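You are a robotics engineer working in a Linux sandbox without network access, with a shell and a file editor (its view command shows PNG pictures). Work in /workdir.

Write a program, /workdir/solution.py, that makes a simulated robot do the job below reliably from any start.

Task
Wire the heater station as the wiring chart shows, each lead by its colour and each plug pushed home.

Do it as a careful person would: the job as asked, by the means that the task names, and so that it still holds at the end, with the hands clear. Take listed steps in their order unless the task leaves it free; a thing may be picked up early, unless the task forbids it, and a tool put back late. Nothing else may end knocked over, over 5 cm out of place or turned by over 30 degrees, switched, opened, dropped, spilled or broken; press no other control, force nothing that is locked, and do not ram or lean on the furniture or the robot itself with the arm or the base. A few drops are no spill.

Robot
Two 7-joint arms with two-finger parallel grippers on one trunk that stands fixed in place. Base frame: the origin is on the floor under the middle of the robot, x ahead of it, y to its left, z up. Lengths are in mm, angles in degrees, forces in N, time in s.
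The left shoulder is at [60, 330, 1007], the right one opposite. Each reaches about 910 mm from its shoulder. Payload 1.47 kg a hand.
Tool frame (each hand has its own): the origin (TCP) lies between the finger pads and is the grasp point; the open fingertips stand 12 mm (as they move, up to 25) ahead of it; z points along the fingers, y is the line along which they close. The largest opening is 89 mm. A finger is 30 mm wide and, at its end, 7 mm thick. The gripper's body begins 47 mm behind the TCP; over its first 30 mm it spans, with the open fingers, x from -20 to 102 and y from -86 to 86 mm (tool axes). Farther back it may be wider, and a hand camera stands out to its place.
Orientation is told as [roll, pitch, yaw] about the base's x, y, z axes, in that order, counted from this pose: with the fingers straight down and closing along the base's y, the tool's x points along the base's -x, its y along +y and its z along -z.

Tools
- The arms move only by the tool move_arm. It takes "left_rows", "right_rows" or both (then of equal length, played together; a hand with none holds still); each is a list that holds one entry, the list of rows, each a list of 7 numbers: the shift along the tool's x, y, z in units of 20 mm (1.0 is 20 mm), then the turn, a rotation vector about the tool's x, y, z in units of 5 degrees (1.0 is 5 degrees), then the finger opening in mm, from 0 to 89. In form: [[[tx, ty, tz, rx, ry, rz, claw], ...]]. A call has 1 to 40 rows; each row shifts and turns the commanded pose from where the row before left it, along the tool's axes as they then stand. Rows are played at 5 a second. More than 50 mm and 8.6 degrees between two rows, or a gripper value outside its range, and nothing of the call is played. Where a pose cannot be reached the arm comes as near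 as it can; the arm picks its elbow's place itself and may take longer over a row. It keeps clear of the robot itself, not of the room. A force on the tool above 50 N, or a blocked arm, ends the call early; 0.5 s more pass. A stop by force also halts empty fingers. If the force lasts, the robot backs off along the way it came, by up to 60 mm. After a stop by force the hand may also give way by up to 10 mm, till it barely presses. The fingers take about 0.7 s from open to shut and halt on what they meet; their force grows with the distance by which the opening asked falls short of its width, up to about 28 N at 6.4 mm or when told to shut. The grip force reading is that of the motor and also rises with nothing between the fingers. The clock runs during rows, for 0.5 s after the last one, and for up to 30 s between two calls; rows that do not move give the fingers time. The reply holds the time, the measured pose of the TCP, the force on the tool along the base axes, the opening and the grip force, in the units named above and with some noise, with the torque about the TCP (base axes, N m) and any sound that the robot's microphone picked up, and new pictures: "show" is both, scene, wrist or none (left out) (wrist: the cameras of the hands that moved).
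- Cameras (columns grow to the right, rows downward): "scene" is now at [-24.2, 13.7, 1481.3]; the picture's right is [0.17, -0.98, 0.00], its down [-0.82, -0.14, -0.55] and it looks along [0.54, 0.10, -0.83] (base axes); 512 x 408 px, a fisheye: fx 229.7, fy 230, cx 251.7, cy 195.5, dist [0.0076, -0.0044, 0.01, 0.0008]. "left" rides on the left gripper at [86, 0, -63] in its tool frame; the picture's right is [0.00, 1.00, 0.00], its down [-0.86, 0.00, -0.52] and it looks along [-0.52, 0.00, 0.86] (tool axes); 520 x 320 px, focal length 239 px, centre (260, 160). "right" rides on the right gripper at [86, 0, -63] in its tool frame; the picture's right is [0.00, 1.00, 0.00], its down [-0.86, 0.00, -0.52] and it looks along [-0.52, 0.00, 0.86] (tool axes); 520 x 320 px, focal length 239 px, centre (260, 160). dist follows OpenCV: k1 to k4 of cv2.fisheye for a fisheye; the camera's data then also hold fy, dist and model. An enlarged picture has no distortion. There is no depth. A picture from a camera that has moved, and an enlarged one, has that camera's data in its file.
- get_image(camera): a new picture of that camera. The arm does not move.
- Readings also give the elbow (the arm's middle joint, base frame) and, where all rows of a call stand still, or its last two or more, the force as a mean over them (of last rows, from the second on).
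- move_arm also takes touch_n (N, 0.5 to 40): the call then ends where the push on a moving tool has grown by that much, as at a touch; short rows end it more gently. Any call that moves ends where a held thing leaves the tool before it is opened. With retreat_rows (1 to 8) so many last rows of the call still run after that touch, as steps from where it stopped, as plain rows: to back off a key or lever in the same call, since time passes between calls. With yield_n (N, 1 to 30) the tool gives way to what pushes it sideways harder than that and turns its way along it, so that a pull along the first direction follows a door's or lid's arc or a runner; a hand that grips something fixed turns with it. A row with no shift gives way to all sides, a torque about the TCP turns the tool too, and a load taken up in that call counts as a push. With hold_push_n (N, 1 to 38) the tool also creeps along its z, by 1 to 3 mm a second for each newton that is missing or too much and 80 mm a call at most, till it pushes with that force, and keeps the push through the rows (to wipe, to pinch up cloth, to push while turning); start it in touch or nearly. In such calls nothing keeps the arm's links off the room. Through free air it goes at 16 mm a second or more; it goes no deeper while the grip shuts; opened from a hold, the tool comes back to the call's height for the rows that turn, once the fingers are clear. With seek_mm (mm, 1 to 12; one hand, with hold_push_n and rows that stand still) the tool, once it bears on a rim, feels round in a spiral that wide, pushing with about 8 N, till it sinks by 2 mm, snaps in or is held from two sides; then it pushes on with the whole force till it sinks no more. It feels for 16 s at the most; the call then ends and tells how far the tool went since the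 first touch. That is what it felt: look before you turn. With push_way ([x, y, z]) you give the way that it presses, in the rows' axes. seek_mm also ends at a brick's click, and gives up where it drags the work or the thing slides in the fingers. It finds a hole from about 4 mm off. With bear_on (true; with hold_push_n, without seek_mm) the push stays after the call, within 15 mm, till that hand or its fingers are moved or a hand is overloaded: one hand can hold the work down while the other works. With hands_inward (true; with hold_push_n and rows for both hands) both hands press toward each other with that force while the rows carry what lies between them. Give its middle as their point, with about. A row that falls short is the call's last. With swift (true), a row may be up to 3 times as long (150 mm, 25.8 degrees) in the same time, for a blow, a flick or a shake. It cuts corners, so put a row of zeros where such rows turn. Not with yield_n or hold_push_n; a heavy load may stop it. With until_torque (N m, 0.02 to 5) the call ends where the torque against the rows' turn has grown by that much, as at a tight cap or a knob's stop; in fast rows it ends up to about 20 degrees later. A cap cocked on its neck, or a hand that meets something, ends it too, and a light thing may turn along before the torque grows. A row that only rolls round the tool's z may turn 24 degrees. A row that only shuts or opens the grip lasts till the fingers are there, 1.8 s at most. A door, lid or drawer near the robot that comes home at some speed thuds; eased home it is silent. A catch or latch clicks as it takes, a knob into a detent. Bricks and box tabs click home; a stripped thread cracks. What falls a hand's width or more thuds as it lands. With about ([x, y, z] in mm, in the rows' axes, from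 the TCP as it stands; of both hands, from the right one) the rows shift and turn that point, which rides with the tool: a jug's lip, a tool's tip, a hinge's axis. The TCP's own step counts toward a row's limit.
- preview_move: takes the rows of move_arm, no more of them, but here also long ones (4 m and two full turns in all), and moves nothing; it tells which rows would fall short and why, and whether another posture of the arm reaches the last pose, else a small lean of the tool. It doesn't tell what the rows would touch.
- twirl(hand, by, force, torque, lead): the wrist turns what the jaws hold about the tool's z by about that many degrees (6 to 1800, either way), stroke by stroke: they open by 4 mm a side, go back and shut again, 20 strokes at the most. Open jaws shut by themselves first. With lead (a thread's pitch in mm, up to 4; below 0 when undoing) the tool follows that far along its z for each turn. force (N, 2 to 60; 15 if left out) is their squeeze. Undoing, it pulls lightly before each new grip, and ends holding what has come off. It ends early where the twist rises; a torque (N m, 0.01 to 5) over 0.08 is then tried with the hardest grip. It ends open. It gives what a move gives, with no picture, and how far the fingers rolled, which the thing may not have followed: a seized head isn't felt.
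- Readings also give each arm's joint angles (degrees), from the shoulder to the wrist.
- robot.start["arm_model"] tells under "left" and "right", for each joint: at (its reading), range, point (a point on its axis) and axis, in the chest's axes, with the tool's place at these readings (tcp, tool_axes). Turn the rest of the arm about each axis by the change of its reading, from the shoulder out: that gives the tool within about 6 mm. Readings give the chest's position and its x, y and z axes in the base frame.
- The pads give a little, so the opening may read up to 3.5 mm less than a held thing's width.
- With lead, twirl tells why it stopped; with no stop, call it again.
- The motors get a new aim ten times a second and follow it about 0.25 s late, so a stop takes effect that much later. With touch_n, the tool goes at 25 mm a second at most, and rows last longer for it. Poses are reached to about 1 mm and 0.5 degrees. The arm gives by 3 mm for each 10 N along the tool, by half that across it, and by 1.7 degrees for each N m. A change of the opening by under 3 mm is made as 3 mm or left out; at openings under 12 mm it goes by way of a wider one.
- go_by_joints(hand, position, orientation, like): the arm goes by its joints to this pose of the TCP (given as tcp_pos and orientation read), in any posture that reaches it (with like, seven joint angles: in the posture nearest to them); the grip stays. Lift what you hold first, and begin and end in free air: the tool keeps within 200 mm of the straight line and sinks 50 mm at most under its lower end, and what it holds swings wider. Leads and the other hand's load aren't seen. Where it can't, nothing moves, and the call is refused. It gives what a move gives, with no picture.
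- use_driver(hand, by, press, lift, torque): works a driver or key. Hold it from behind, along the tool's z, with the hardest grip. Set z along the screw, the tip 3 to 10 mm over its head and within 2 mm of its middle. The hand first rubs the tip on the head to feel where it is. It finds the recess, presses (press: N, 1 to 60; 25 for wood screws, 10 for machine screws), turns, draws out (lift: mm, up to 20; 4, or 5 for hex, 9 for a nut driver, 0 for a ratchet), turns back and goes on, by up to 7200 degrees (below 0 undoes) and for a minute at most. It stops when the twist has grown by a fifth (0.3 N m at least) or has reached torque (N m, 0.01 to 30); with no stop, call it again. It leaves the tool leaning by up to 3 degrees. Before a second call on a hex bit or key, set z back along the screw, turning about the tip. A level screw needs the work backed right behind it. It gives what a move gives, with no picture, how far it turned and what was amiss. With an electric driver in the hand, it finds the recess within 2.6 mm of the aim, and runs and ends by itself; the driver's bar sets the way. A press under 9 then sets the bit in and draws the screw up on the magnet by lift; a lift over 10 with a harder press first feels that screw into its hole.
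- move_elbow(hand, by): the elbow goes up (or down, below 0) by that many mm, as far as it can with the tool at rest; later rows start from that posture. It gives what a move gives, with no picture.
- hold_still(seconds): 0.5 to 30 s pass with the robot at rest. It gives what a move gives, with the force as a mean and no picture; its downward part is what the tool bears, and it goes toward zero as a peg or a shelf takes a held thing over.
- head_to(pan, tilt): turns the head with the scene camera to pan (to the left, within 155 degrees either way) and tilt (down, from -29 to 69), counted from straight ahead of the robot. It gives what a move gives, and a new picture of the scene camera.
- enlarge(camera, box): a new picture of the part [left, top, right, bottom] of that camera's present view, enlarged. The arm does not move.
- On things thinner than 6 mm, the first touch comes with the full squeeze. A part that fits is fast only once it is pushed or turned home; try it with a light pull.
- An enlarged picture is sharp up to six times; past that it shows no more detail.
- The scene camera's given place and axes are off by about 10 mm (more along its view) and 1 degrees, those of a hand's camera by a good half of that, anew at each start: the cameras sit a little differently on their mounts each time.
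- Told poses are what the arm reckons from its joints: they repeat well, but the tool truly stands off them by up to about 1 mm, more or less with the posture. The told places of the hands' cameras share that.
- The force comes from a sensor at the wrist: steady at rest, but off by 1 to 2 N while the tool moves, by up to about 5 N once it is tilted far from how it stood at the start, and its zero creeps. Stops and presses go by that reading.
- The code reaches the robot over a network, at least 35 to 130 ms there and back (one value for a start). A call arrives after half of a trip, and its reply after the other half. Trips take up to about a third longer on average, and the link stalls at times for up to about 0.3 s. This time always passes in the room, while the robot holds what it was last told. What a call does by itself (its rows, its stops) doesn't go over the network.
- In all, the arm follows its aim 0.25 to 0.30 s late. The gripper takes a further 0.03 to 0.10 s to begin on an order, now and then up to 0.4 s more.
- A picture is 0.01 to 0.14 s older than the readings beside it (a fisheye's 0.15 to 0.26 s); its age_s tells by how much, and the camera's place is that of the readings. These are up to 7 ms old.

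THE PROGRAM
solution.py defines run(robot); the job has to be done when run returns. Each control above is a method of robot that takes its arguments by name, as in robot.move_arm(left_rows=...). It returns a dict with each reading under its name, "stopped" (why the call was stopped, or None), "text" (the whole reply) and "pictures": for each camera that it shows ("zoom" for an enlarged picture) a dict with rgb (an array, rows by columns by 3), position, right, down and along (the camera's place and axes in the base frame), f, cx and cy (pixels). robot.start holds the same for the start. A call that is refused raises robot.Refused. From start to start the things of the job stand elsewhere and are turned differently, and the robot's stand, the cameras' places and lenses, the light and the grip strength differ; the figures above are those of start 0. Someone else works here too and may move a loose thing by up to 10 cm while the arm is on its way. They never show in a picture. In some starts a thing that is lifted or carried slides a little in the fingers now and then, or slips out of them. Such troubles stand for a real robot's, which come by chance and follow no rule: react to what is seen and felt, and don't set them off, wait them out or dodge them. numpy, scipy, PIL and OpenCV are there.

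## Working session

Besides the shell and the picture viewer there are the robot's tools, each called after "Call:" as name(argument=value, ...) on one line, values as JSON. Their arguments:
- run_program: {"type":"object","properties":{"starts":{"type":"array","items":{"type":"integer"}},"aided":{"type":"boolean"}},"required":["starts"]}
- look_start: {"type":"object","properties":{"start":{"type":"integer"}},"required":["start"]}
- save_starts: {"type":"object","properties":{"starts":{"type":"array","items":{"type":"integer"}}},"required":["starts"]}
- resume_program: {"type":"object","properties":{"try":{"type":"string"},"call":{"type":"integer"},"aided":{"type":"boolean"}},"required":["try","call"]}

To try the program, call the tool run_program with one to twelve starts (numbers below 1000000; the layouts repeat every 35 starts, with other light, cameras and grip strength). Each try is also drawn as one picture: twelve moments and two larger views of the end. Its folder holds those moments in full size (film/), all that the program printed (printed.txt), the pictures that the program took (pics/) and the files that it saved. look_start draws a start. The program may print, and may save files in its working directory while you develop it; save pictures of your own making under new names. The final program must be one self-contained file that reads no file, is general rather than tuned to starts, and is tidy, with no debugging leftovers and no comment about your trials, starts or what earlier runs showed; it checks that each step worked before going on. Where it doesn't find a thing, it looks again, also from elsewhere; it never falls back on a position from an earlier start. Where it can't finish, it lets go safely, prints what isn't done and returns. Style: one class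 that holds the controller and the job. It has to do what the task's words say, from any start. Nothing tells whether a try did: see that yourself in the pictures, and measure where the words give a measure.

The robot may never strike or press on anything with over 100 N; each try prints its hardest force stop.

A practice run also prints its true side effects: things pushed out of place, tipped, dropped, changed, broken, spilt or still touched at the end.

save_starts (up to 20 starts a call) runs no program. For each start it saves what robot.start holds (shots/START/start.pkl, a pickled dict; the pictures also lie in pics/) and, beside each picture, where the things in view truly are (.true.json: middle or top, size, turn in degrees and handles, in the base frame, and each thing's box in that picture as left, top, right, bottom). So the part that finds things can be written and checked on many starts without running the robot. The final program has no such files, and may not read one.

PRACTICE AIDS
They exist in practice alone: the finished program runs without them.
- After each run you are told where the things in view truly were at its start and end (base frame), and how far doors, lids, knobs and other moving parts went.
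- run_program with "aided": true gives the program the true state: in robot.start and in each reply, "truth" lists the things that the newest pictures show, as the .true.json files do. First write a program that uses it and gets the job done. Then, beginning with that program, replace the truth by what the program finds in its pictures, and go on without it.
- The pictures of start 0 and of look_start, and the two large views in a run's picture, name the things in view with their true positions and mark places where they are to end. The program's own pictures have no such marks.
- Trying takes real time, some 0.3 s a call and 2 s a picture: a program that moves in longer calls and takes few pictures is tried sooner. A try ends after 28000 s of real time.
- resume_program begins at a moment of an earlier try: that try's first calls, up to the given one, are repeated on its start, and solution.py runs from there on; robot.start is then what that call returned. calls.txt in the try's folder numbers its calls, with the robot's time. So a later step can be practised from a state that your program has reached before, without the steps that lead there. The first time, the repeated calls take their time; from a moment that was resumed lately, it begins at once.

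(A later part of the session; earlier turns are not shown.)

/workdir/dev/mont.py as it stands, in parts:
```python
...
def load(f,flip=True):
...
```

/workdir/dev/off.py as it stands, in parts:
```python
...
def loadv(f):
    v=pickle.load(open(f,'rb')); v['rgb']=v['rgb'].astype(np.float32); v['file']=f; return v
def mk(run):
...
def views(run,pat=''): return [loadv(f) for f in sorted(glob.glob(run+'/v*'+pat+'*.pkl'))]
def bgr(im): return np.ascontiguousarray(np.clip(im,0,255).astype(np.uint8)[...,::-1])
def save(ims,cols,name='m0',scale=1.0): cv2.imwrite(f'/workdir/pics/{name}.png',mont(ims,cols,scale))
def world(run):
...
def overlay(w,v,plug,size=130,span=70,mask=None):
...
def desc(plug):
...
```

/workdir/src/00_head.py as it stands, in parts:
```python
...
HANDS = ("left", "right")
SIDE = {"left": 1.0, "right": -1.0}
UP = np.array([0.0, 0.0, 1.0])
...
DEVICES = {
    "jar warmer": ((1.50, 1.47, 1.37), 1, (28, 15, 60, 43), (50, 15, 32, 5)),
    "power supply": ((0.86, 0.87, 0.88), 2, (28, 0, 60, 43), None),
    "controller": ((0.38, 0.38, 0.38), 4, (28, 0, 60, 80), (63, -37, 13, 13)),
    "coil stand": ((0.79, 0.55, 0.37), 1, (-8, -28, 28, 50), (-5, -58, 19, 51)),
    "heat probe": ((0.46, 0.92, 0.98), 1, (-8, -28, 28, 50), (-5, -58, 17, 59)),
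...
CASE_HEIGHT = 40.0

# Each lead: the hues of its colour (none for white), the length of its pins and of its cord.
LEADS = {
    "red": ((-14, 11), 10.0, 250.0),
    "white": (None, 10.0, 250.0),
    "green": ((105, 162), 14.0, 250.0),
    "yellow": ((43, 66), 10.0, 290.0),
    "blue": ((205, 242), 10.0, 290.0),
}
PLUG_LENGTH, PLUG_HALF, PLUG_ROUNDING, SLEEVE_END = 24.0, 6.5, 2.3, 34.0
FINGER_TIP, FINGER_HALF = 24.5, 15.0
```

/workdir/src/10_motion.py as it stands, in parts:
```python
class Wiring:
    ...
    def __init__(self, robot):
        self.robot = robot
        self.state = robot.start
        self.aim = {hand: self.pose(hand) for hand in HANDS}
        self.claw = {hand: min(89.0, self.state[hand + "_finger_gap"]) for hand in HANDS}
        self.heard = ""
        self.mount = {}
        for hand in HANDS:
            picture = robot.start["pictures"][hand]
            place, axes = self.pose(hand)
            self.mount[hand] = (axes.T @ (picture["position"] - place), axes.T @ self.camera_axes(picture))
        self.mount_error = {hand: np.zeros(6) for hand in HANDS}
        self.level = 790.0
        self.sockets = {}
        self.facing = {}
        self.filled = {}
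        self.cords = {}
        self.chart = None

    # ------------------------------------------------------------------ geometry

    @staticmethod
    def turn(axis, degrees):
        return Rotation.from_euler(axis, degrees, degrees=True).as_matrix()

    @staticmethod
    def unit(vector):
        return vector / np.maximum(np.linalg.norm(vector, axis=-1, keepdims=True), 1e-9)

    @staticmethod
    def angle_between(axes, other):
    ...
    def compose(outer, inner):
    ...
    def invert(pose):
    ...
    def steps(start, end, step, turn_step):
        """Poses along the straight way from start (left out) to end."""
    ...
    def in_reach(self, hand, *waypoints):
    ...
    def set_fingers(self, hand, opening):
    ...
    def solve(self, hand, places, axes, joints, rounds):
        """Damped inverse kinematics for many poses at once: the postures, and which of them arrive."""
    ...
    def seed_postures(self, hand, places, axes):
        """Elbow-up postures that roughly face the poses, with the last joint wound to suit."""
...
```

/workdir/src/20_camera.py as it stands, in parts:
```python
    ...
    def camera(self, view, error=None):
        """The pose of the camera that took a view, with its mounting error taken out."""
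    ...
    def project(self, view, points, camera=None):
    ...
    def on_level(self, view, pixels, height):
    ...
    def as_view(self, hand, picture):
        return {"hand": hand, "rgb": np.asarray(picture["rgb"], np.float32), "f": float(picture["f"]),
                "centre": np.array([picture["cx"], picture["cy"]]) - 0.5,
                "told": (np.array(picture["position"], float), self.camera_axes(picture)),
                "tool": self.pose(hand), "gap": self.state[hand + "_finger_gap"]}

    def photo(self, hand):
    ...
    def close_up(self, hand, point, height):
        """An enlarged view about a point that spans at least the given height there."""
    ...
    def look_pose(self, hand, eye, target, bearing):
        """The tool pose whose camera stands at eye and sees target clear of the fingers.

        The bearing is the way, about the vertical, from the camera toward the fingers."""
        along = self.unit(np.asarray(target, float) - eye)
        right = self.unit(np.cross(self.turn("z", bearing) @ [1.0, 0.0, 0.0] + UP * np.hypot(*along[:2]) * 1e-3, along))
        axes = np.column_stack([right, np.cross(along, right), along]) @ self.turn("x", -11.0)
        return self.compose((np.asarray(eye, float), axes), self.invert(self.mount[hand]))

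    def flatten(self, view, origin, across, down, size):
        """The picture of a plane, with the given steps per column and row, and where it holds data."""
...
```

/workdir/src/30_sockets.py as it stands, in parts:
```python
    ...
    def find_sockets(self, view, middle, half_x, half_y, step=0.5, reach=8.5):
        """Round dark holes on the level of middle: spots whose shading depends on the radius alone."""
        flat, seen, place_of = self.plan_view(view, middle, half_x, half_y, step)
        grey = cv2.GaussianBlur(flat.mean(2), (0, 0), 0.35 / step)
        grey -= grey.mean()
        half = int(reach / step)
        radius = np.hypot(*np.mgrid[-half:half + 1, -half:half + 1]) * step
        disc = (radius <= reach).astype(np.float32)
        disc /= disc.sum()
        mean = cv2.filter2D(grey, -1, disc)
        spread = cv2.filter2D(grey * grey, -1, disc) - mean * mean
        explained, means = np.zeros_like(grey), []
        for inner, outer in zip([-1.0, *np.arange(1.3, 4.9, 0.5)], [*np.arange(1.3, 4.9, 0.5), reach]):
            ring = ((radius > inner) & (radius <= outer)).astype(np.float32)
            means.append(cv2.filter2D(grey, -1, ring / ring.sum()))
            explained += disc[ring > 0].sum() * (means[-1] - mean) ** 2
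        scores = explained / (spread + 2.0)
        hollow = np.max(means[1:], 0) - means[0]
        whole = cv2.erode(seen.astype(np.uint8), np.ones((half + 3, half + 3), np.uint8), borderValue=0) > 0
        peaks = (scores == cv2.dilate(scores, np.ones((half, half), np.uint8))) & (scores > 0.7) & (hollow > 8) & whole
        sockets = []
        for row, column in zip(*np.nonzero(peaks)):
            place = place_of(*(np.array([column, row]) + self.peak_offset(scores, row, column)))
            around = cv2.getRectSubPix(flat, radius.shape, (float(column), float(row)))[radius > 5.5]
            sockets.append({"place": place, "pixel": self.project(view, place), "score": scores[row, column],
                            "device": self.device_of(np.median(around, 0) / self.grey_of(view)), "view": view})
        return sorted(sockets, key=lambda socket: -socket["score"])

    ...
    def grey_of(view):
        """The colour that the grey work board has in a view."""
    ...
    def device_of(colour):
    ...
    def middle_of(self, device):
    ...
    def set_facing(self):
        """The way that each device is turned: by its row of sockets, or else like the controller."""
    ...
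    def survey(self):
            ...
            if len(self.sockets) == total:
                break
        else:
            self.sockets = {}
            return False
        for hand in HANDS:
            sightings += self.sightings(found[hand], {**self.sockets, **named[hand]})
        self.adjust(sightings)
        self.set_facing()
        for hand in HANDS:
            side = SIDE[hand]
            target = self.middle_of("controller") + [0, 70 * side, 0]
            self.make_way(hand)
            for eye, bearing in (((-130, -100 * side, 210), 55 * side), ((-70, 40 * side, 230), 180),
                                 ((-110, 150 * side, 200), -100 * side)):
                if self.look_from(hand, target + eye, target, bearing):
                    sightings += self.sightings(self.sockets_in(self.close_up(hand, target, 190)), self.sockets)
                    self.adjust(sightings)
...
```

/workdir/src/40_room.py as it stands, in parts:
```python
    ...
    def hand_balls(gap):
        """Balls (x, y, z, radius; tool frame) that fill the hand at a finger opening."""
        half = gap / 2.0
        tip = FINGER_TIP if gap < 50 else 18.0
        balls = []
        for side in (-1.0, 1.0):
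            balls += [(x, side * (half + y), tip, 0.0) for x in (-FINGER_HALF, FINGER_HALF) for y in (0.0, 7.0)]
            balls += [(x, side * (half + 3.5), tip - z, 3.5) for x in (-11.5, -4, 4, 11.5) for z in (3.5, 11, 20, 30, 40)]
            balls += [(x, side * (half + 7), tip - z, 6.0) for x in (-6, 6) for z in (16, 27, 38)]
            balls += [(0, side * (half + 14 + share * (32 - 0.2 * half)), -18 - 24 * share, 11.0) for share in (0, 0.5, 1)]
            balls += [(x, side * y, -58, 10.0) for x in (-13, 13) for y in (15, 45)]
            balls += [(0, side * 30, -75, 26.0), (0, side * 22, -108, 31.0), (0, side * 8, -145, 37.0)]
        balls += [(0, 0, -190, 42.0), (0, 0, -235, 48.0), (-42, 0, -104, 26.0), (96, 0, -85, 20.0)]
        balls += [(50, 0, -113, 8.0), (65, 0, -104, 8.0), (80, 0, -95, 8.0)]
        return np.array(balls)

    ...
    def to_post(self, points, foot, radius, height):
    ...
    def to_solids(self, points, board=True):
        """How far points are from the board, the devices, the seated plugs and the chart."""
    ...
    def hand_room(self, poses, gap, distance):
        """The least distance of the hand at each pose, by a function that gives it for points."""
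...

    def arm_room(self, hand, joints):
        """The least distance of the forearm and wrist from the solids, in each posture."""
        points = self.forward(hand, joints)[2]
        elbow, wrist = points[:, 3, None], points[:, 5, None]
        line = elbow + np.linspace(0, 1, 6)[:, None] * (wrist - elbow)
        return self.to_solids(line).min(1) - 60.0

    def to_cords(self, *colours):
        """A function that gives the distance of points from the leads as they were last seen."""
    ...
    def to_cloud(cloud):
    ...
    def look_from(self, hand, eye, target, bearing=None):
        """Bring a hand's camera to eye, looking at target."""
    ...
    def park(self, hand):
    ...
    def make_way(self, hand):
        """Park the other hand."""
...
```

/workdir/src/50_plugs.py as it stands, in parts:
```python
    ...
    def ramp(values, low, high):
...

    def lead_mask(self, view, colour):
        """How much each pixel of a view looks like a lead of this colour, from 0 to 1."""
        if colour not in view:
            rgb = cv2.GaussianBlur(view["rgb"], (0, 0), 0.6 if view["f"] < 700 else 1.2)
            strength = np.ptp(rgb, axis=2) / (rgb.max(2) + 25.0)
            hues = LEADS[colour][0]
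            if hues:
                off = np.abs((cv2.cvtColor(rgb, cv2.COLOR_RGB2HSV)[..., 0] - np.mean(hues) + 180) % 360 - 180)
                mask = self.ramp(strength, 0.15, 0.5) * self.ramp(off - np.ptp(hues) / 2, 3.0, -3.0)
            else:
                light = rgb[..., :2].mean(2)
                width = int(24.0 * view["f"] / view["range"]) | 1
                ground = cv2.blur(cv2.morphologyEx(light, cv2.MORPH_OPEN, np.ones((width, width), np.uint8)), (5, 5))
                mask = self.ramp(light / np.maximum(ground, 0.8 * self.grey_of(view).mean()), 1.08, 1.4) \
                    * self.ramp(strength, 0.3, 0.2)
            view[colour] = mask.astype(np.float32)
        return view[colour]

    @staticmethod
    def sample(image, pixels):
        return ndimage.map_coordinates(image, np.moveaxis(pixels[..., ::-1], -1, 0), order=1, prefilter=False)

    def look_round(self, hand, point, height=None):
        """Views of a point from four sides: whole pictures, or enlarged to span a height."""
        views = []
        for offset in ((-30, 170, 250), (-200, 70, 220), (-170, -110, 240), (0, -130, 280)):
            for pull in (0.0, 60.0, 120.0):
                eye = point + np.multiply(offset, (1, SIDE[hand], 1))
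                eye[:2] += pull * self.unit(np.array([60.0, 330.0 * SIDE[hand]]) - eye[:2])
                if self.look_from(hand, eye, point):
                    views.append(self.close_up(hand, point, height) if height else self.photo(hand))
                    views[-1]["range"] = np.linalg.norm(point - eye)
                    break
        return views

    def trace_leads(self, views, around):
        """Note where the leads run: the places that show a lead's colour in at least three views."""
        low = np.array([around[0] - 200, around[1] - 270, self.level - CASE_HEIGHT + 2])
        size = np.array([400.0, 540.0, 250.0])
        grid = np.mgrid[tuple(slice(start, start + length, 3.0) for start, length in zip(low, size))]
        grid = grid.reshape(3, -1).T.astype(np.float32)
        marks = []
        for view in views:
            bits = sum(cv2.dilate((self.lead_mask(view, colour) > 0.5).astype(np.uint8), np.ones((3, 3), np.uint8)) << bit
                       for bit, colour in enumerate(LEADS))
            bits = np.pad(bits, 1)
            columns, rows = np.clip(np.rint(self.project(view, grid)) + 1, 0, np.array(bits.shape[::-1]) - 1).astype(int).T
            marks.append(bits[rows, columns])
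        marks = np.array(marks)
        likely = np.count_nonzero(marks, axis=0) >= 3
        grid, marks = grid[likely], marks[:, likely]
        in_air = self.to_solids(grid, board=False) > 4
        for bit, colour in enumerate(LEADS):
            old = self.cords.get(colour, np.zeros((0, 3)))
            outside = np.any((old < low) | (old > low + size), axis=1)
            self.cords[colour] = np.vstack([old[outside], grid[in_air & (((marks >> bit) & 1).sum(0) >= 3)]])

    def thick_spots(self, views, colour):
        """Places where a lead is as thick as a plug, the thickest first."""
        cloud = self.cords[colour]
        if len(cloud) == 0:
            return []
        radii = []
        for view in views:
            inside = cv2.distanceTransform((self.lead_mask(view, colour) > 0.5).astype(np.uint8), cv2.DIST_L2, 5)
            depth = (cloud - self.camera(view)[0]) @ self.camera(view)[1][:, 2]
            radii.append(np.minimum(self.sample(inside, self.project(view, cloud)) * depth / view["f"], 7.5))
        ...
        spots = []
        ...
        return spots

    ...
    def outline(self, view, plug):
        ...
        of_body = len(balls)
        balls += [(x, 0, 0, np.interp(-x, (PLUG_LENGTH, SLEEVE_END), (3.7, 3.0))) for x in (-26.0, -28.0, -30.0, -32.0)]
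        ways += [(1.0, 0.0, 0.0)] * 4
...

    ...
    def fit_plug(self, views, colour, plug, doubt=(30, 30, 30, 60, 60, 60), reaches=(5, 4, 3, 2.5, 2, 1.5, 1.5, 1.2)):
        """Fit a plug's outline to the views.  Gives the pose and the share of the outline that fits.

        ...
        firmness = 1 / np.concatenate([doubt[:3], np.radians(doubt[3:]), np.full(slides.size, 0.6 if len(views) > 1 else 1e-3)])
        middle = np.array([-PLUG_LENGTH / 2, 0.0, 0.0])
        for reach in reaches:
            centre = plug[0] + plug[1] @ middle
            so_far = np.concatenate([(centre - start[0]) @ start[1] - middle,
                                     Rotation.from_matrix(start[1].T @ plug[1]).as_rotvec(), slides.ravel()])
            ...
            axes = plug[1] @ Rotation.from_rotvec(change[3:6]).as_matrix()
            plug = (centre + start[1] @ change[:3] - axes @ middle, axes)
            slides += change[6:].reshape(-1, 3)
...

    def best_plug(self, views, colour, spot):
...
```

View /workdir/pics/m0.png

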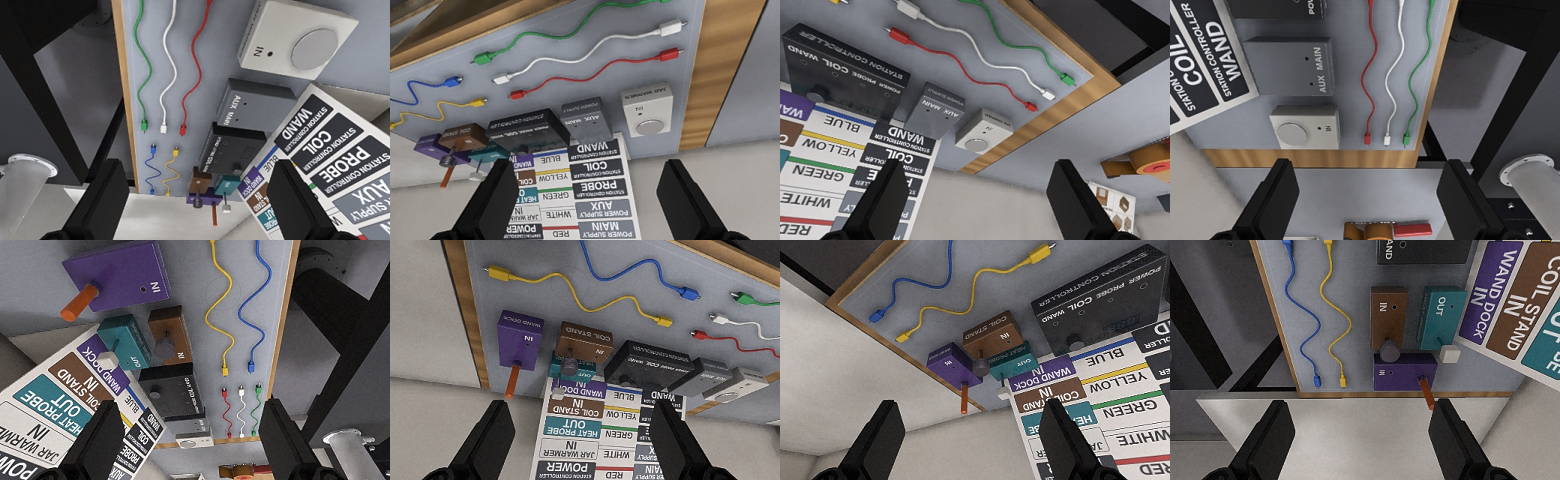

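```bash
cd /workdir && cat > /tmp/a.py <<'E'
exec(open('/workdir/dev/off.py').read())
ims=[]
for run in sorted(glob.glob('runs/011_*')):
    w=world(run)
    for h,col in (('left','white'),('right','yellow')):
        V=views(run,'zoom'+h)
        for v in V: v['range']=300.
        T=[t for v in V for t in v['truth']]
        tgt=w.on_level(V[0],[260,160],757)
        tr=np.array([t['centre'] for t in T if t['name']==col+' plug']); p=tr[np.linalg.norm(tr-tgt,axis=1).argmin()]
        plug,sc=w.best_plug(V,col,p); print(run[-3:],col,'%.2f'%sc,desc(plug),plug[0]-12*plug[1][:,0]-p)
        ims+=[overlay(w,v,plug,190,55) for v in V]+[overlay(w,v,plug,190,55,col) for v in V]
save(ims,8)
H={}
for run in sorted(glob.glob('runs/01[01]_*')):
    w=mk(run) if '010' in run else world(run)
    for v in views(run):
        hsv=cv2.cvtColor(cv2.GaussianBlur(v['rgb'],(0,0),.6),cv2.COLOR_RGB2HSV)
        for t in v['truth'] or []:
            if t['name'].endswith('plug') and not t['name'].startswith('white'):
                u=w.project(v,t['centre']); k=int(14*v['f']/np.linalg.norm(t['centre']-v['told'][0])); u=u.astype(int)
                if k<u[0]<520-k and k<u[1]<200:
                    p=hsv[u[1]-k:u[1]+k,u[0]-k:u[0]+k].reshape(-1,3); st=p[:,1]*p[:,2]/(p[:,2]+25); q=st>0.8*st.max()
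                    H.setdefault(t['name'],[]).append((np.median((p[q,0]+60)%360-60),np.median(st[q]),np.median(p[q,2])))
np.set_printoptions(precision=2)
for k,x in H.items(): print(k,len(x),np.percentile(x,[2,10,50,90,98],axis=0).T.tolist().__repr__()[:0],*np.percentile(x,[2,10,50,90,98],axis=0).T)
E
python3 /tmp/a.py
```

```text
t15 white 0.80 c [442.8 206.5 758.1] yaw 89.4 pitch 0.4 roll -3 [ 0.8 -1.5  1.1]
t15 yellow 0.81 c [ 477.6 -153.3  756.9] yaw 89.2 pitch 0.5 roll -4 [ 0.6 -1.3 -0.1]
t30 white 0.80 c [586.7 383.8 757.9] yaw 89.1 pitch 0.9 roll -3 [-1.3 -1.2  0.9]
t30 yellow 0.82 c [616.7  23.1 757.5] yaw 88.5 pitch -0.1 roll -4 [-0.3 -0.9  0.5]
rt9 white 0.80 c [530.9 432.  758.3] yaw 91.1 pitch 1.3 roll -3 [-1.1 -1.   1.3]
rt9 yellow 0.18 c [575.4  72.7 757.9] yaw 108.7 pitch -19.1 roll 38 [-1.6 -1.3  0.9]
red plug 58  [-0.06  0.5   2.08  3.03  4.07] [0.53 0.53 0.57 0.6  0.61] [126.9  142.02 166.27 184.99 201.26]
yellow plug 56  [38.98 39.91 45.42 53.15 53.7 ] [0.57 0.61 0.64 0.67 0.69] [156.19 171.16 191.1  227.62 237.98]
green plug 30  [128.55 130.28 135.3  138.4  142.52] [0.35 0.38 0.42 0.46 0.47] [113.87 129.98 153.29 168.81 177.48]
blue plug 23  [219.74 220.15 222.16 224.41 225.33] [0.46 0.5  0.56 0.59 0.61] [124.25 132.46 169.65 190.28 200.56]
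```

View /workdir/pics/m0.png

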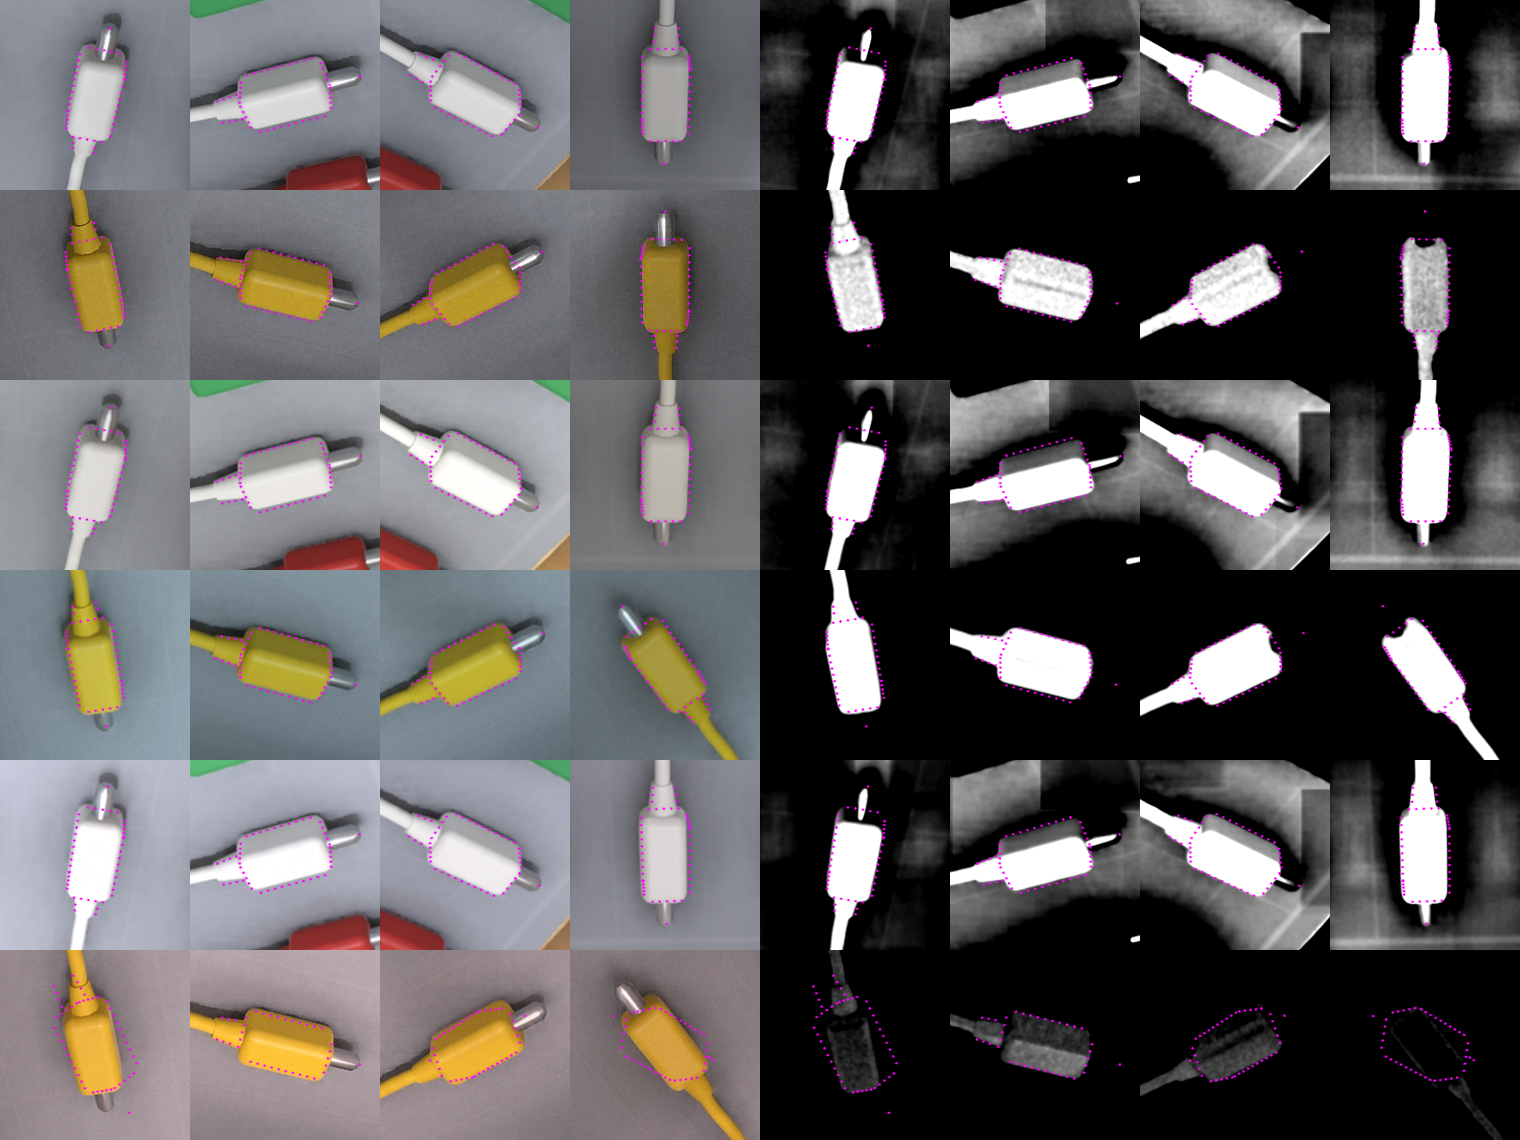

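```bash
cd /workdir && cat > /tmp/a.py <<'E'
exec(open('/workdir/dev/off.py').read())
LEADS['yellow']=((33,66),10.,290.)
D=[]
for run in sorted(glob.glob('runs/011_*')):
    w=world(run); V=views(run,'zoomright'); col='yellow'
    T=[t for v in V for t in v['truth']]
    tgt=w.on_level(V[0],[260,160],757)
    tr=np.array([t['centre'] for t in T if t['name']==col+' plug']); p=tr[np.linalg.norm(tr-tgt,axis=1).argmin()]
    plug,sc=w.best_plug(V,col,p); D.append((w,V,plug,p))
def ev():
    o=[]
    for w,V,plug,p in D:
        q,sc=w.fit_plug(V,'yellow',plug,reaches=(2,1.5,1.2,1.2)); o.append((sc,(q[0]-p)@q[1][:,0],q[0][2]-12*q[1][2,0]))
    return np.round(np.mean(o,0),3).tolist()
for PLUG_LENGTH in (22,23,23.5,24,25): print('L',PLUG_LENGTH,ev())
PLUG_LENGTH=23.5
for PLUG_HALF in (6,6.25,6.5,6.75): print('H',PLUG_HALF,ev())
PLUG_HALF=6.5
for PLUG_ROUNDING in (1.5,2,2.5,3): print('R',PLUG_ROUNDING,ev())
w,V,plug,p=D[1]
save([cv2.resize(bgr(v['rgb'])[80:240,160:360],None,fx=2,fy=2,interpolation=cv2.INTER_CUBIC) for v in V],4)
E
python3 /tmp/a.py; python3 - <<'E'
import pickle,cv2,numpy as np
ims=[]
for s in (9,15,30):
    p=pickle.load(open(f'/workdir/runs/011_start{s}/scene1.pkl','rb'))['zoom']; ims.append(np.asarray(p['rgb'])[...,::-1]); print({k:v for k,v in p.items() if k!='rgb'})
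cv2.imwrite('/workdir/pics/m1.png',np.hstack(ims))
E
```

```text
L 22 [0.775, 11.464, 757.014]
L 23 [0.792, 11.242, 757.326]
L 23.5 [0.806, 11.061, 757.544]
L 24 [0.826, 11.114, 757.471]
L 25 [0.849, 11.424, 757.072]
H 6 [0.727, 10.995, 758.531]
H 6.25 [0.801, 11.047, 758.054]
H 6.5 [0.806, 11.061, 757.544]
H 6.75 [0.754, 10.927, 757.493]
R 1.5 [0.8, 10.89, 757.235]
R 2 [0.813, 10.97, 757.409]
R 2.5 [0.802, 11.124, 757.637]
R 3 [0.8, 11.357, 757.711]
{'position': array([  -2.6,   14.3, 1515.2]), 'right': array([ 0.143 , -0.9897,  0.    ]), 'down': array([-0.5676, -0.082 , -0.8192]), 'along': array([ 0.8108,  0.1171, -0.5735]), 'f': 594.9, 'cx': 242.2, 'cy': 236.1, 'age_s': 0.186}
{'position': array([  -2.7,  -15. , 1515.3]), 'right': array([-0.15  , -0.9887,  0.    ]), 'down': array([-0.5666,  0.0859, -0.8195]), 'along': array([ 0.8103, -0.1229, -0.573 ]), 'f': 594.9, 'cx': 242.2, 'cy': 236.1, 'age_s': 0.192}
{'position': array([  -1.8,    7.6, 1515.2]), 'right': array([ 0.0755, -0.9971,  0.    ]), 'down': array([-0.5716, -0.0433, -0.8194]), 'along': array([ 0.8171,  0.0618, -0.5732]), 'f': 594.9, 'cx': 242.2, 'cy': 236.1, 'age_s': 0.243}
```

View /workdir/pics/m1.png

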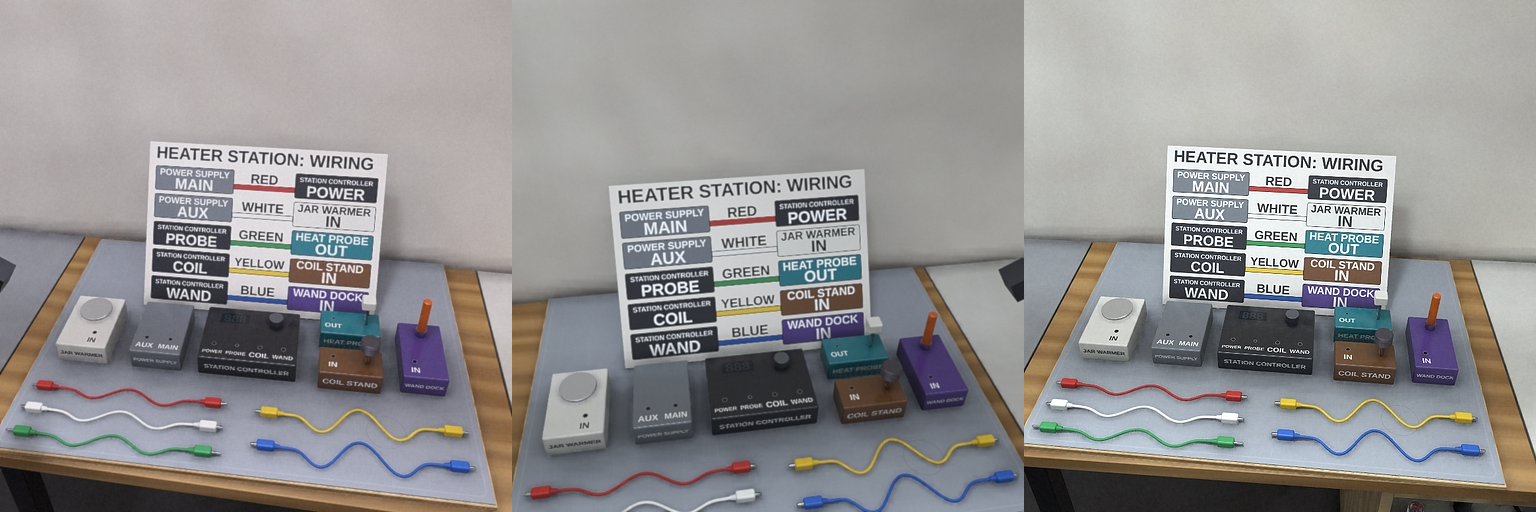

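```bash
cd /workdir && python3 - <<'E'
s=open('/tmp/a.py').read()
s=s.replace("(22,23,23.5,24,25)","(24.5,25,25.5,26,27)").replace("PLUG_LENGTH=23.5","PLUG_LENGTH=25.5; SLEEVE_END=35").replace("(6,6.25,6.5,6.75)","(6.25,6.4,6.5,6.6)")
open('/tmp/a.py','w').write(s)
E
python3 /tmp/a.py
```

```text
L 24.5 [0.839, 11.253, 757.266]
L 25 [0.849, 11.424, 757.072]
L 25.5 [0.849, 11.586, 756.857]
L 26 [0.831, 11.657, 756.785]
L 27 [0.755, 11.503, 757.044]
H 6.25 [0.857, 11.64, 757.284]
H 6.4 [0.864, 11.608, 757.01]
H 6.5 [0.849, 11.586, 756.854]
H 6.6 [0.819, 11.55, 756.782]
R 1.5 [0.735, 11.169, 756.923]
R 2 [0.821, 11.491, 756.797]
R 2.5 [0.855, 11.62, 756.994]
R 3 [0.848, 11.655, 757.368]
```

View /workdir/pics/m0.png

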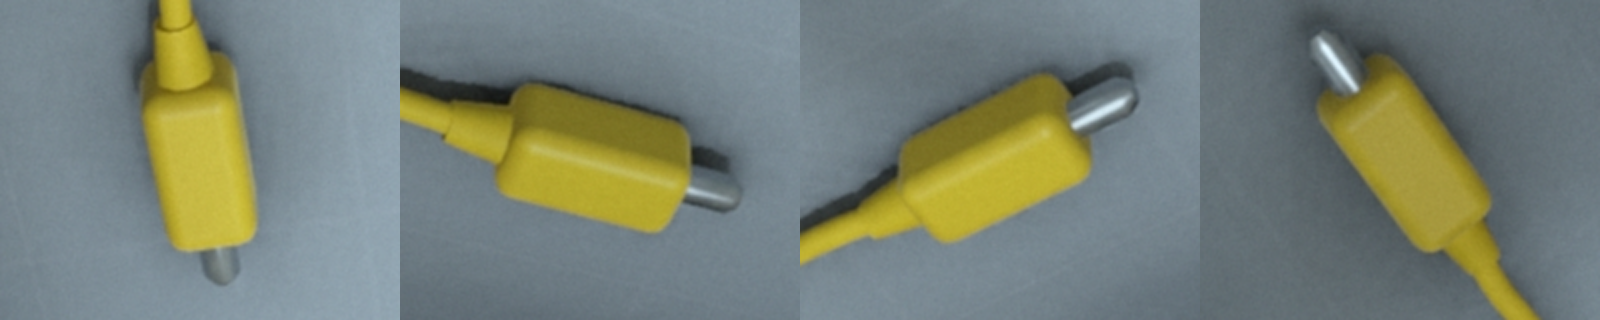

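```bash
cd /workdir && cat > /tmp/a.py <<'E'
exec(open('/workdir/dev/off.py').read())
ims=[]
for run in sorted(glob.glob('runs/011_*')):
    w=world(run); c=w.middle_of('controller'); F=w.facing['controller']
    V=views(run,'wide')
    def flat(v,x0,lean,step=2.0,hw=230,h=310):
        up=F@[np.sin(np.radians(lean)),0,np.cos(np.radians(lean))]; o=c+F@[x0,hw,-40]+up*h
        return w.flatten(v,o,-F[:,1]*step,-up*step,(int(2*hw/step),int(h/step)))
    def cost(p):
        fl=[flat(v,*p) for v in V]; t=0;n=0
        g=[(f.mean(2)-cv2.blur(f.mean(2),(9,9)),s) for f,s in fl]
        for (a,sa),(b,sb) in itertools.combinations(g,2):
            m=sa&sb; m[:25]=0; m[-20:]=0
            if m.sum()>1500: t+=np.corrcoef(a[m],b[m])[0,1]*m.sum(); n+=m.sum()
        return -t/n
    g=min(((x,l) for x in range(104,130,4) for l in range(12,34,3)),key=cost)
    r=optimize.minimize(cost,g,method='Nelder-Mead',options=dict(xatol=.1,fatol=1e-3,initial_simplex=[g,np.add(g,[2,0]),np.add(g,[0,1])])); print(run,r.x,r.fun)
    if run.endswith('15'):
        for v in (V[2],V[5],V[6]):
            f,s=flat(v,*r.x,step=.9); im=bgr(f*s[...,None])
            for y in range(-200,201,50): cv2.line(im,(int((230-y)/.9),0),(int((230-y)/.9),8),(0,0,255),1)
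            for z in range(0,301,50): cv2.line(im,(0,int((310-z)/.9)),(8,int((310-z)/.9)),(0,0,255),1)
            ims.append(im)
save(ims,3)
E
python3 /tmp/a.py
```

```text
runs/011_start15 [109.6  30. ] -0.6381378530088205
runs/011_start30 [110.8  30.1] -0.6778213293053326
runs/011_start9 [111.2  29.9] -0.6656689032457319
```

View /workdir/pics/m0.png

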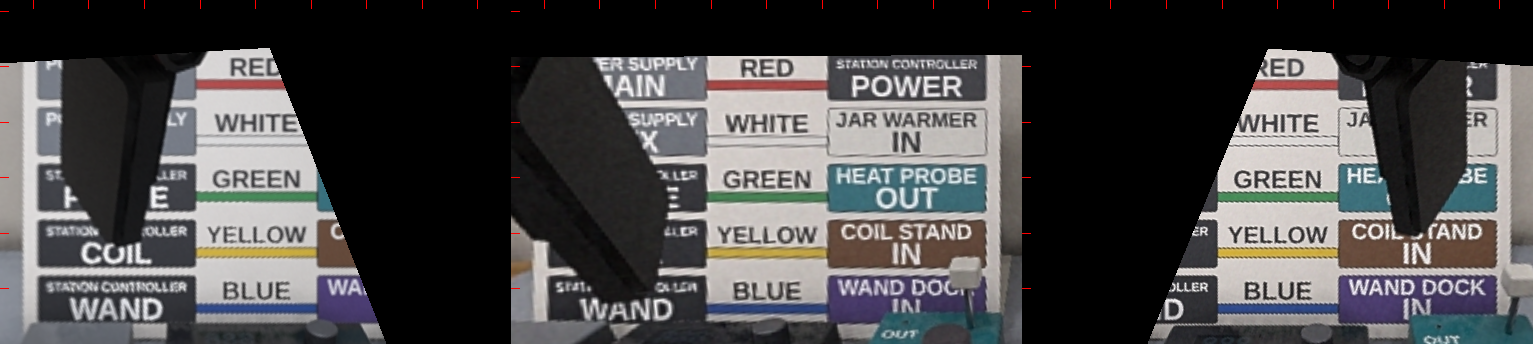

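```bash
cd /workdir && python3 - <<'E'
def sub(f,*pairs):
    s=open(f).read()
    for a,b in pairs:
        assert a in s,(f,a); s=s.replace(a,b)
    open(f,'w').write(s)
open('dev/sub.py','w').write('''def sub(f,*pairs):
    f='/workdir/'+f; s=open(f).read()
    for a,b in pairs:
        assert s.count(a)==1,(f,a,s.count(a)); s=s.replace(a,b)
    open(f,'w').write(s)
def between(f,a,b,new):
    f='/workdir/'+f; s=open(f).read(); i=s.index(a); j=s.index(b,i) if b else len(s)
    open(f,'w').write(s[:i]+new+s[j:])
''')
sub('src/00_head.py',('''# Each lead: the hues of its colour (none for white), the length of its pins and of its cord.
LEADS = {
    "red": ((-14, 11), 10.0, 250.0),
    "white": (None, 10.0, 250.0),
    "green": ((105, 162), 14.0, 250.0),
    "yellow": ((43, 66), 10.0, 290.0),
    "blue": ((205, 242), 10.0, 290.0),
}
PLUG_LENGTH, PLUG_HALF, PLUG_ROUNDING, SLEEVE_END = 24.0, 6.5, 2.3, 34.0
FINGER_TIP, FINGER_HALF = 24.5, 15.0
''','''# Each lead: the hues and the strength of its colour, the length of its pins and of its cord.
LEADS = {
    "red": ((-14, 12), 0.50, 10.0, 250.0),
    "white": (None, None, 10.0, 250.0),
    "green": ((105, 162), 0.36, 14.0, 250.0),
    "yellow": ((39, 66), 0.56, 10.0, 290.0),
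    "blue": ((205, 242), 0.46, 10.0, 290.0),
}
PLUG_LENGTH, PLUG_HALF, PLUG_ROUNDING, SLEEVE_END = 25.3, 6.45, 2.4, 35.0
PLUG_MIDDLE = np.array([-PLUG_LENGTH / 2, 0.0, 0.0])
FINGER_TIP, FINGER_HALF = 24.5, 15.0
OPEN_TO_TAKE, OPEN_TO_LEAVE = 30.0, 24.0
'''))
sub('src/10_motion.py',('        self.level = 790.0','        self.tint = {hand: np.ones(3, np.float32) for hand in HANDS}\n        self.level = 790.0'))
sub('src/20_camera.py',('np.asarray(picture["rgb"], np.float32), "f"','np.asarray(picture["rgb"], np.float32) / self.tint[hand], "f"'),
 ('''
                "tool": self.pose(hand), "gap": self.state[hand + "_finger_gap"]}''','''
                "tool": self.pose(hand)}'''),('self.turn("x", -11.0)','self.turn("x", -7.0)'))
sub('src/30_sockets.py',('''"device": self.device_of(np.median(around, 0) / self.grey_of(view)), "view": view})''','''"colour": around, "device": self.device_of(around / self.grey_of(view)), "view": view})'''),
 ('around = cv2.getRectSubPix(flat, radius.shape, (float(column), float(row)))[radius > 5.5]','around = np.median(cv2.getRectSubPix(flat, radius.shape, (float(column), float(row)))[radius > 5.5], 0)'),
 ('''        self.set_facing()
        return True''','''            greys = [socket["colour"] for name, socket in sightings
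                     if socket["view"]["hand"] == hand and name[0] in ("power supply", "controller")]
            if greys:
                self.tint[hand] = (np.mean(greys, 0) / np.mean(greys)).astype(np.float32)
        self.set_facing()
        return True'''))
E
python3 - <<'E'
import sys; sys.path.insert(0,'/workdir/dev')
from sub import *
between('src/50_plugs.py','    def lead_mask','    @staticmethod\n    def sample','''    def lead_mask(self, view, colour):
        """How much each pixel of a view looks like a lead of this colour, from 0 to 1."""
        if colour not in view:
            rgb = cv2.GaussianBlur(view["rgb"], (0, 0), 0.6 if view["f"] < 700 else 1.2)
            strength = np.ptp(rgb, axis=2) / (rgb.max(2) + 25.0)
            hues, full = LEADS[colour][:2]
            if hues:
                off = np.abs((cv2.cvtColor(rgb, cv2.COLOR_RGB2HSV)[..., 0] - np.mean(hues) + 180) % 360 - 180)
                mask = self.ramp(strength, 0.25 * full, full) * self.ramp(off - np.ptp(hues) / 2, 3.0, -3.0)
            else:
                logs = np.log(rgb + 10.0)
                warmth = cv2.GaussianBlur(np.clip(logs[..., 0] - logs[..., 2], -0.1, 0.1), (0, 0), 0.8)
                light = logs.mean(2) + 2.0 * warmth
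                width = int(24.0 * view["f"] / view["range"]) | 1
                floored = np.maximum(cv2.blur(light, (5, 5)), np.log(0.75 * self.grey_of(view).mean() + 10.0) - 0.1)
                ground = cv2.morphologyEx(floored, cv2.MORPH_OPEN, np.ones((width, width), np.uint8))
                mask = self.ramp(light - ground, 0.1, 0.42) * self.ramp(strength, 0.25, 0.17)
            view[colour] = mask.astype(np.float32)
        return view[colour]

    def pale_things(self, view):
        """The pixels that the chart, the jar warmer and the probe's head take up."""
        signs = np.array(list(itertools.product((-1, 1), repeat=3)))
        case, post = DEVICES["jar warmer"][2], DEVICES["heat probe"][3]
        blocks = [self.chart[0] + (signs * (self.chart[2] + 4)) @ self.chart[1].T]
        for device, middle, half in (("jar warmer", (*case[:2], -19), (case[2] + 3, case[3] + 3, 22)),
                                     ("heat probe", (*post[:2], post[3] - 8), (post[2], post[2], 11))):
            blocks.append(self.middle_of(device) + (middle + signs * half) @ self.facing[device].T)
        taken = np.zeros(view["rgb"].shape[:2], np.uint8)
        for corners in blocks:
            pixels = np.clip(self.project(view, corners), -20000, 20000).astype(np.int32)
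            cv2.fillConvexPoly(taken, cv2.convexHull(pixels), 1)
        return taken > 0

    def lead_pixels(self, view, colour):
        pixels = self.lead_mask(view, colour) > 0.5
        return (pixels if LEADS[colour][0] else pixels & ~self.pale_things(view)).astype(np.uint8)

''')
between('src/50_plugs.py','    def look_round','    def thick_spots','''    def look_round(self, hand, point, height=None):
        """Views of a point from several sides: whole pictures, or enlarged to span a height."""
        stands = [((-30, 170, 300), 180), ((20, -130, 310), 180), ((-170, -110, 270), None), ((-210, 60, 250), None)]
        views = []
        for offset, bearing in stands[:0:-1] if height else stands:
            for pull in (0.0, 60.0, 120.0):
                eye = np.array([*point[:2], self.level - CASE_HEIGHT]) + np.multiply(offset, (1, SIDE[hand], 1))
                eye[:2] += pull * self.unit(np.array([60.0, 330.0 * SIDE[hand]]) - eye[:2])
                if self.look_from(hand, eye, point, bearing):
                    views.append(self.close_up(hand, point, height) if height else self.photo(hand))
                    views[-1]["range"] = np.linalg.norm(point - eye)
                    break
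        return views

    def trace_leads(self, views, around):
        """Note where the leads run: the places that show a lead's colour in at least three views."""
        low = np.array([around[0] - 180, around[1] - 270, self.level - CASE_HEIGHT + 2])
        high = low + [390.0, 540.0, 220.0]
        grid = np.mgrid[tuple(slice(start, end, 3.0) for start, end in zip(low, high))].reshape(3, -1).T

        def read(image, view, points):
            pixels = np.clip(np.rint(self.project(view, points)) + 1, 0, np.array(image.shape[::-1]) + 1).astype(int)
            return np.pad(image, 1)[pixels[:, 1], pixels[:, 0]]

        marks = np.zeros((0, len(grid)), np.uint8)
        for view in views:
            bits = sum(cv2.dilate(self.lead_pixels(view, colour), np.ones((3, 3), np.uint8)) << bit
                       for bit, colour in enumerate(LEADS))
            marks = np.vstack([marks, read(bits, view, grid)])
            likely = np.count_nonzero(marks, axis=0) + len(views) - len(marks) >= 3
            grid, marks = grid[likely], marks[:, likely]
        above = self.to_solids(grid, board=False)
        for bit, colour in enumerate(LEADS):
            old = self.cords.get(colour, np.zeros((0, 3)))
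            shown = sum(read(np.ones(view["rgb"].shape[:2], np.uint8), view, old) for view in views)
            new = grid[(above > (4 if LEADS[colour][0] else 10)) & (((marks >> bit) & 1).sum(0) >= 3)]
            if len(new):
                new = new[cKDTree(new).query_ball_point(new, 7.0, return_length=True) > 4]
            self.cords[colour] = np.vstack([old[np.any((old < low) | (old > high), axis=1) | (shown < len(views))], new])

''')
sub('src/50_plugs.py',('cv2.distanceTransform((self.lead_mask(view, colour) > 0.5).astype(np.uint8), cv2.DIST_L2, 5)','cv2.distanceTransform(self.lead_pixels(view, colour), cv2.DIST_L2, 5)'),
 ('(3.7, 3.0))) for x in (-26.0, -28.0, -30.0, -32.0)]','(4.0, 3.0))) for x in (-27.5, -29.5, -31.5, -33.5)]'),
 ('''        middle = np.array([-PLUG_LENGTH / 2, 0.0, 0.0])
''',''),('plug[1] @ middle\n','plug[1] @ PLUG_MIDDLE\n'),('start[1] - middle','start[1] - PLUG_MIDDLE'),('axes @ middle','axes @ PLUG_MIDDLE'))
sub('src/40_room.py',('(96, 0, -85, 20.0)','(96, 0, -85, 22.0)'),('''    def arm_room''','''    def crowding(self, poses, gap, distance):
        """For each pose: 0 where the hand has all the room it should, 1 where it touches, more beyond."""
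        balls = self.hand_balls(gap)
        wanted = np.clip(1.0 + 0.2 * (FINGER_TIP - balls[:, 2] - balls[:, 3]), 1.0, 15.0)
        places, axes = np.array([pose[0] for pose in poses]), np.array([pose[1] for pose in poses])
        room = distance(places[:, None] + balls[:, :3] @ axes.transpose(0, 2, 1)) - balls[:, 3]
        return np.maximum(np.where(room > 0, 1 - room / wanted, 1 - room / 15.0), 0).max(1)

    def arm_room'''))
E
cat > src/60_plan.py <<'E'
    # ------------------------------------------------------------------ planning

    def grip(self, lean, depth, roll=0.0):
        """The tool's pose in a plug's frame: leaning toward the cord, the fingers short of the pin's face."""
        sine, cosine = np.sin(np.radians(lean)), np.cos(np.radians(lean))
        place = np.array([-3.0 - FINGER_TIP * sine - FINGER_HALF * cosine, 0.0, FINGER_TIP * cosine + FINGER_HALF * sine - depth])
        axes = np.array([[-cosine, 0.0, sine], [0.0, 1.0, 0.0], [-sine, 0.0, -cosine]])
        return self.compose((np.zeros(3), self.turn("x", roll)), (place, axes))

    @staticmethod
    def backed(pose, distance):
        return pose[0] - distance * pose[1][:, 2], pose[1]

    def deepest_grip(self, plug, lean, roll):
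        """The grip that covers most of the plug's sides while the fingers stay off what it lies on."""
        depths = np.arange(11.0, 2.4, -0.5)
        poses = [self.compose(plug, self.grip(lean, depth, roll)) for depth in depths]
        free = self.hand_room(poses, OPEN_TO_TAKE, self.to_solids) > 1.2
        return (self.grip(lean, depths[free.argmax()], roll), depths[free.argmax()]) if free.any() else (None, 0.0)

    def grasps(self, colour, plug):
        """Ways to take a plug, as (cost, lean, roll, grip): the best two for each lean."""
        others = self.to_cords(*(other for other in LEADS if other != colour))
        cord = self.cords[colour]
        own = self.to_cloud(cord[np.linalg.norm(cord - plug[0] - plug[1] @ PLUG_MIDDLE, axis=1) > 45])
        between = np.array([(x, y, z) for x in (-12, 0, 12) for y in (-11, 11) for z in (8, 15, 22)])
        options = []
        for lean in (18.0, 24.0, 30.0, 36.0):
            found = []
            for roll in np.arange(0.0, 360.0, 10.0):
                grip, depth = self.deepest_grip(plug, lean, roll)
                if grip is None:
                    continue
                pose = self.compose(plug, grip)
                poses = [self.backed(pose, back) for back in (0, 20, 45)]
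                solid = self.crowding(poses, OPEN_TO_TAKE, self.to_solids).max()
                if solid > 0.8 or pose[1][2, 2] > -0.45:
                    continue
                covered = min(depth + 3.0, 11.0) / np.tan(np.radians(lean))
                cost = 3 * solid + 1.5 * self.crowding(poses, OPEN_TO_TAKE, others).max() \
                    + 0.8 * self.crowding(poses, OPEN_TO_TAKE, own).max() \
                    + 3.0 * (others(pose[0] + between @ pose[1].T).min() < 3) \
                    + (((roll + 45) % 90 - 45) / 25) ** 2 + max(0.0, 22 - covered) / 10 + 1.5 * (1 + pose[1][2, 2])
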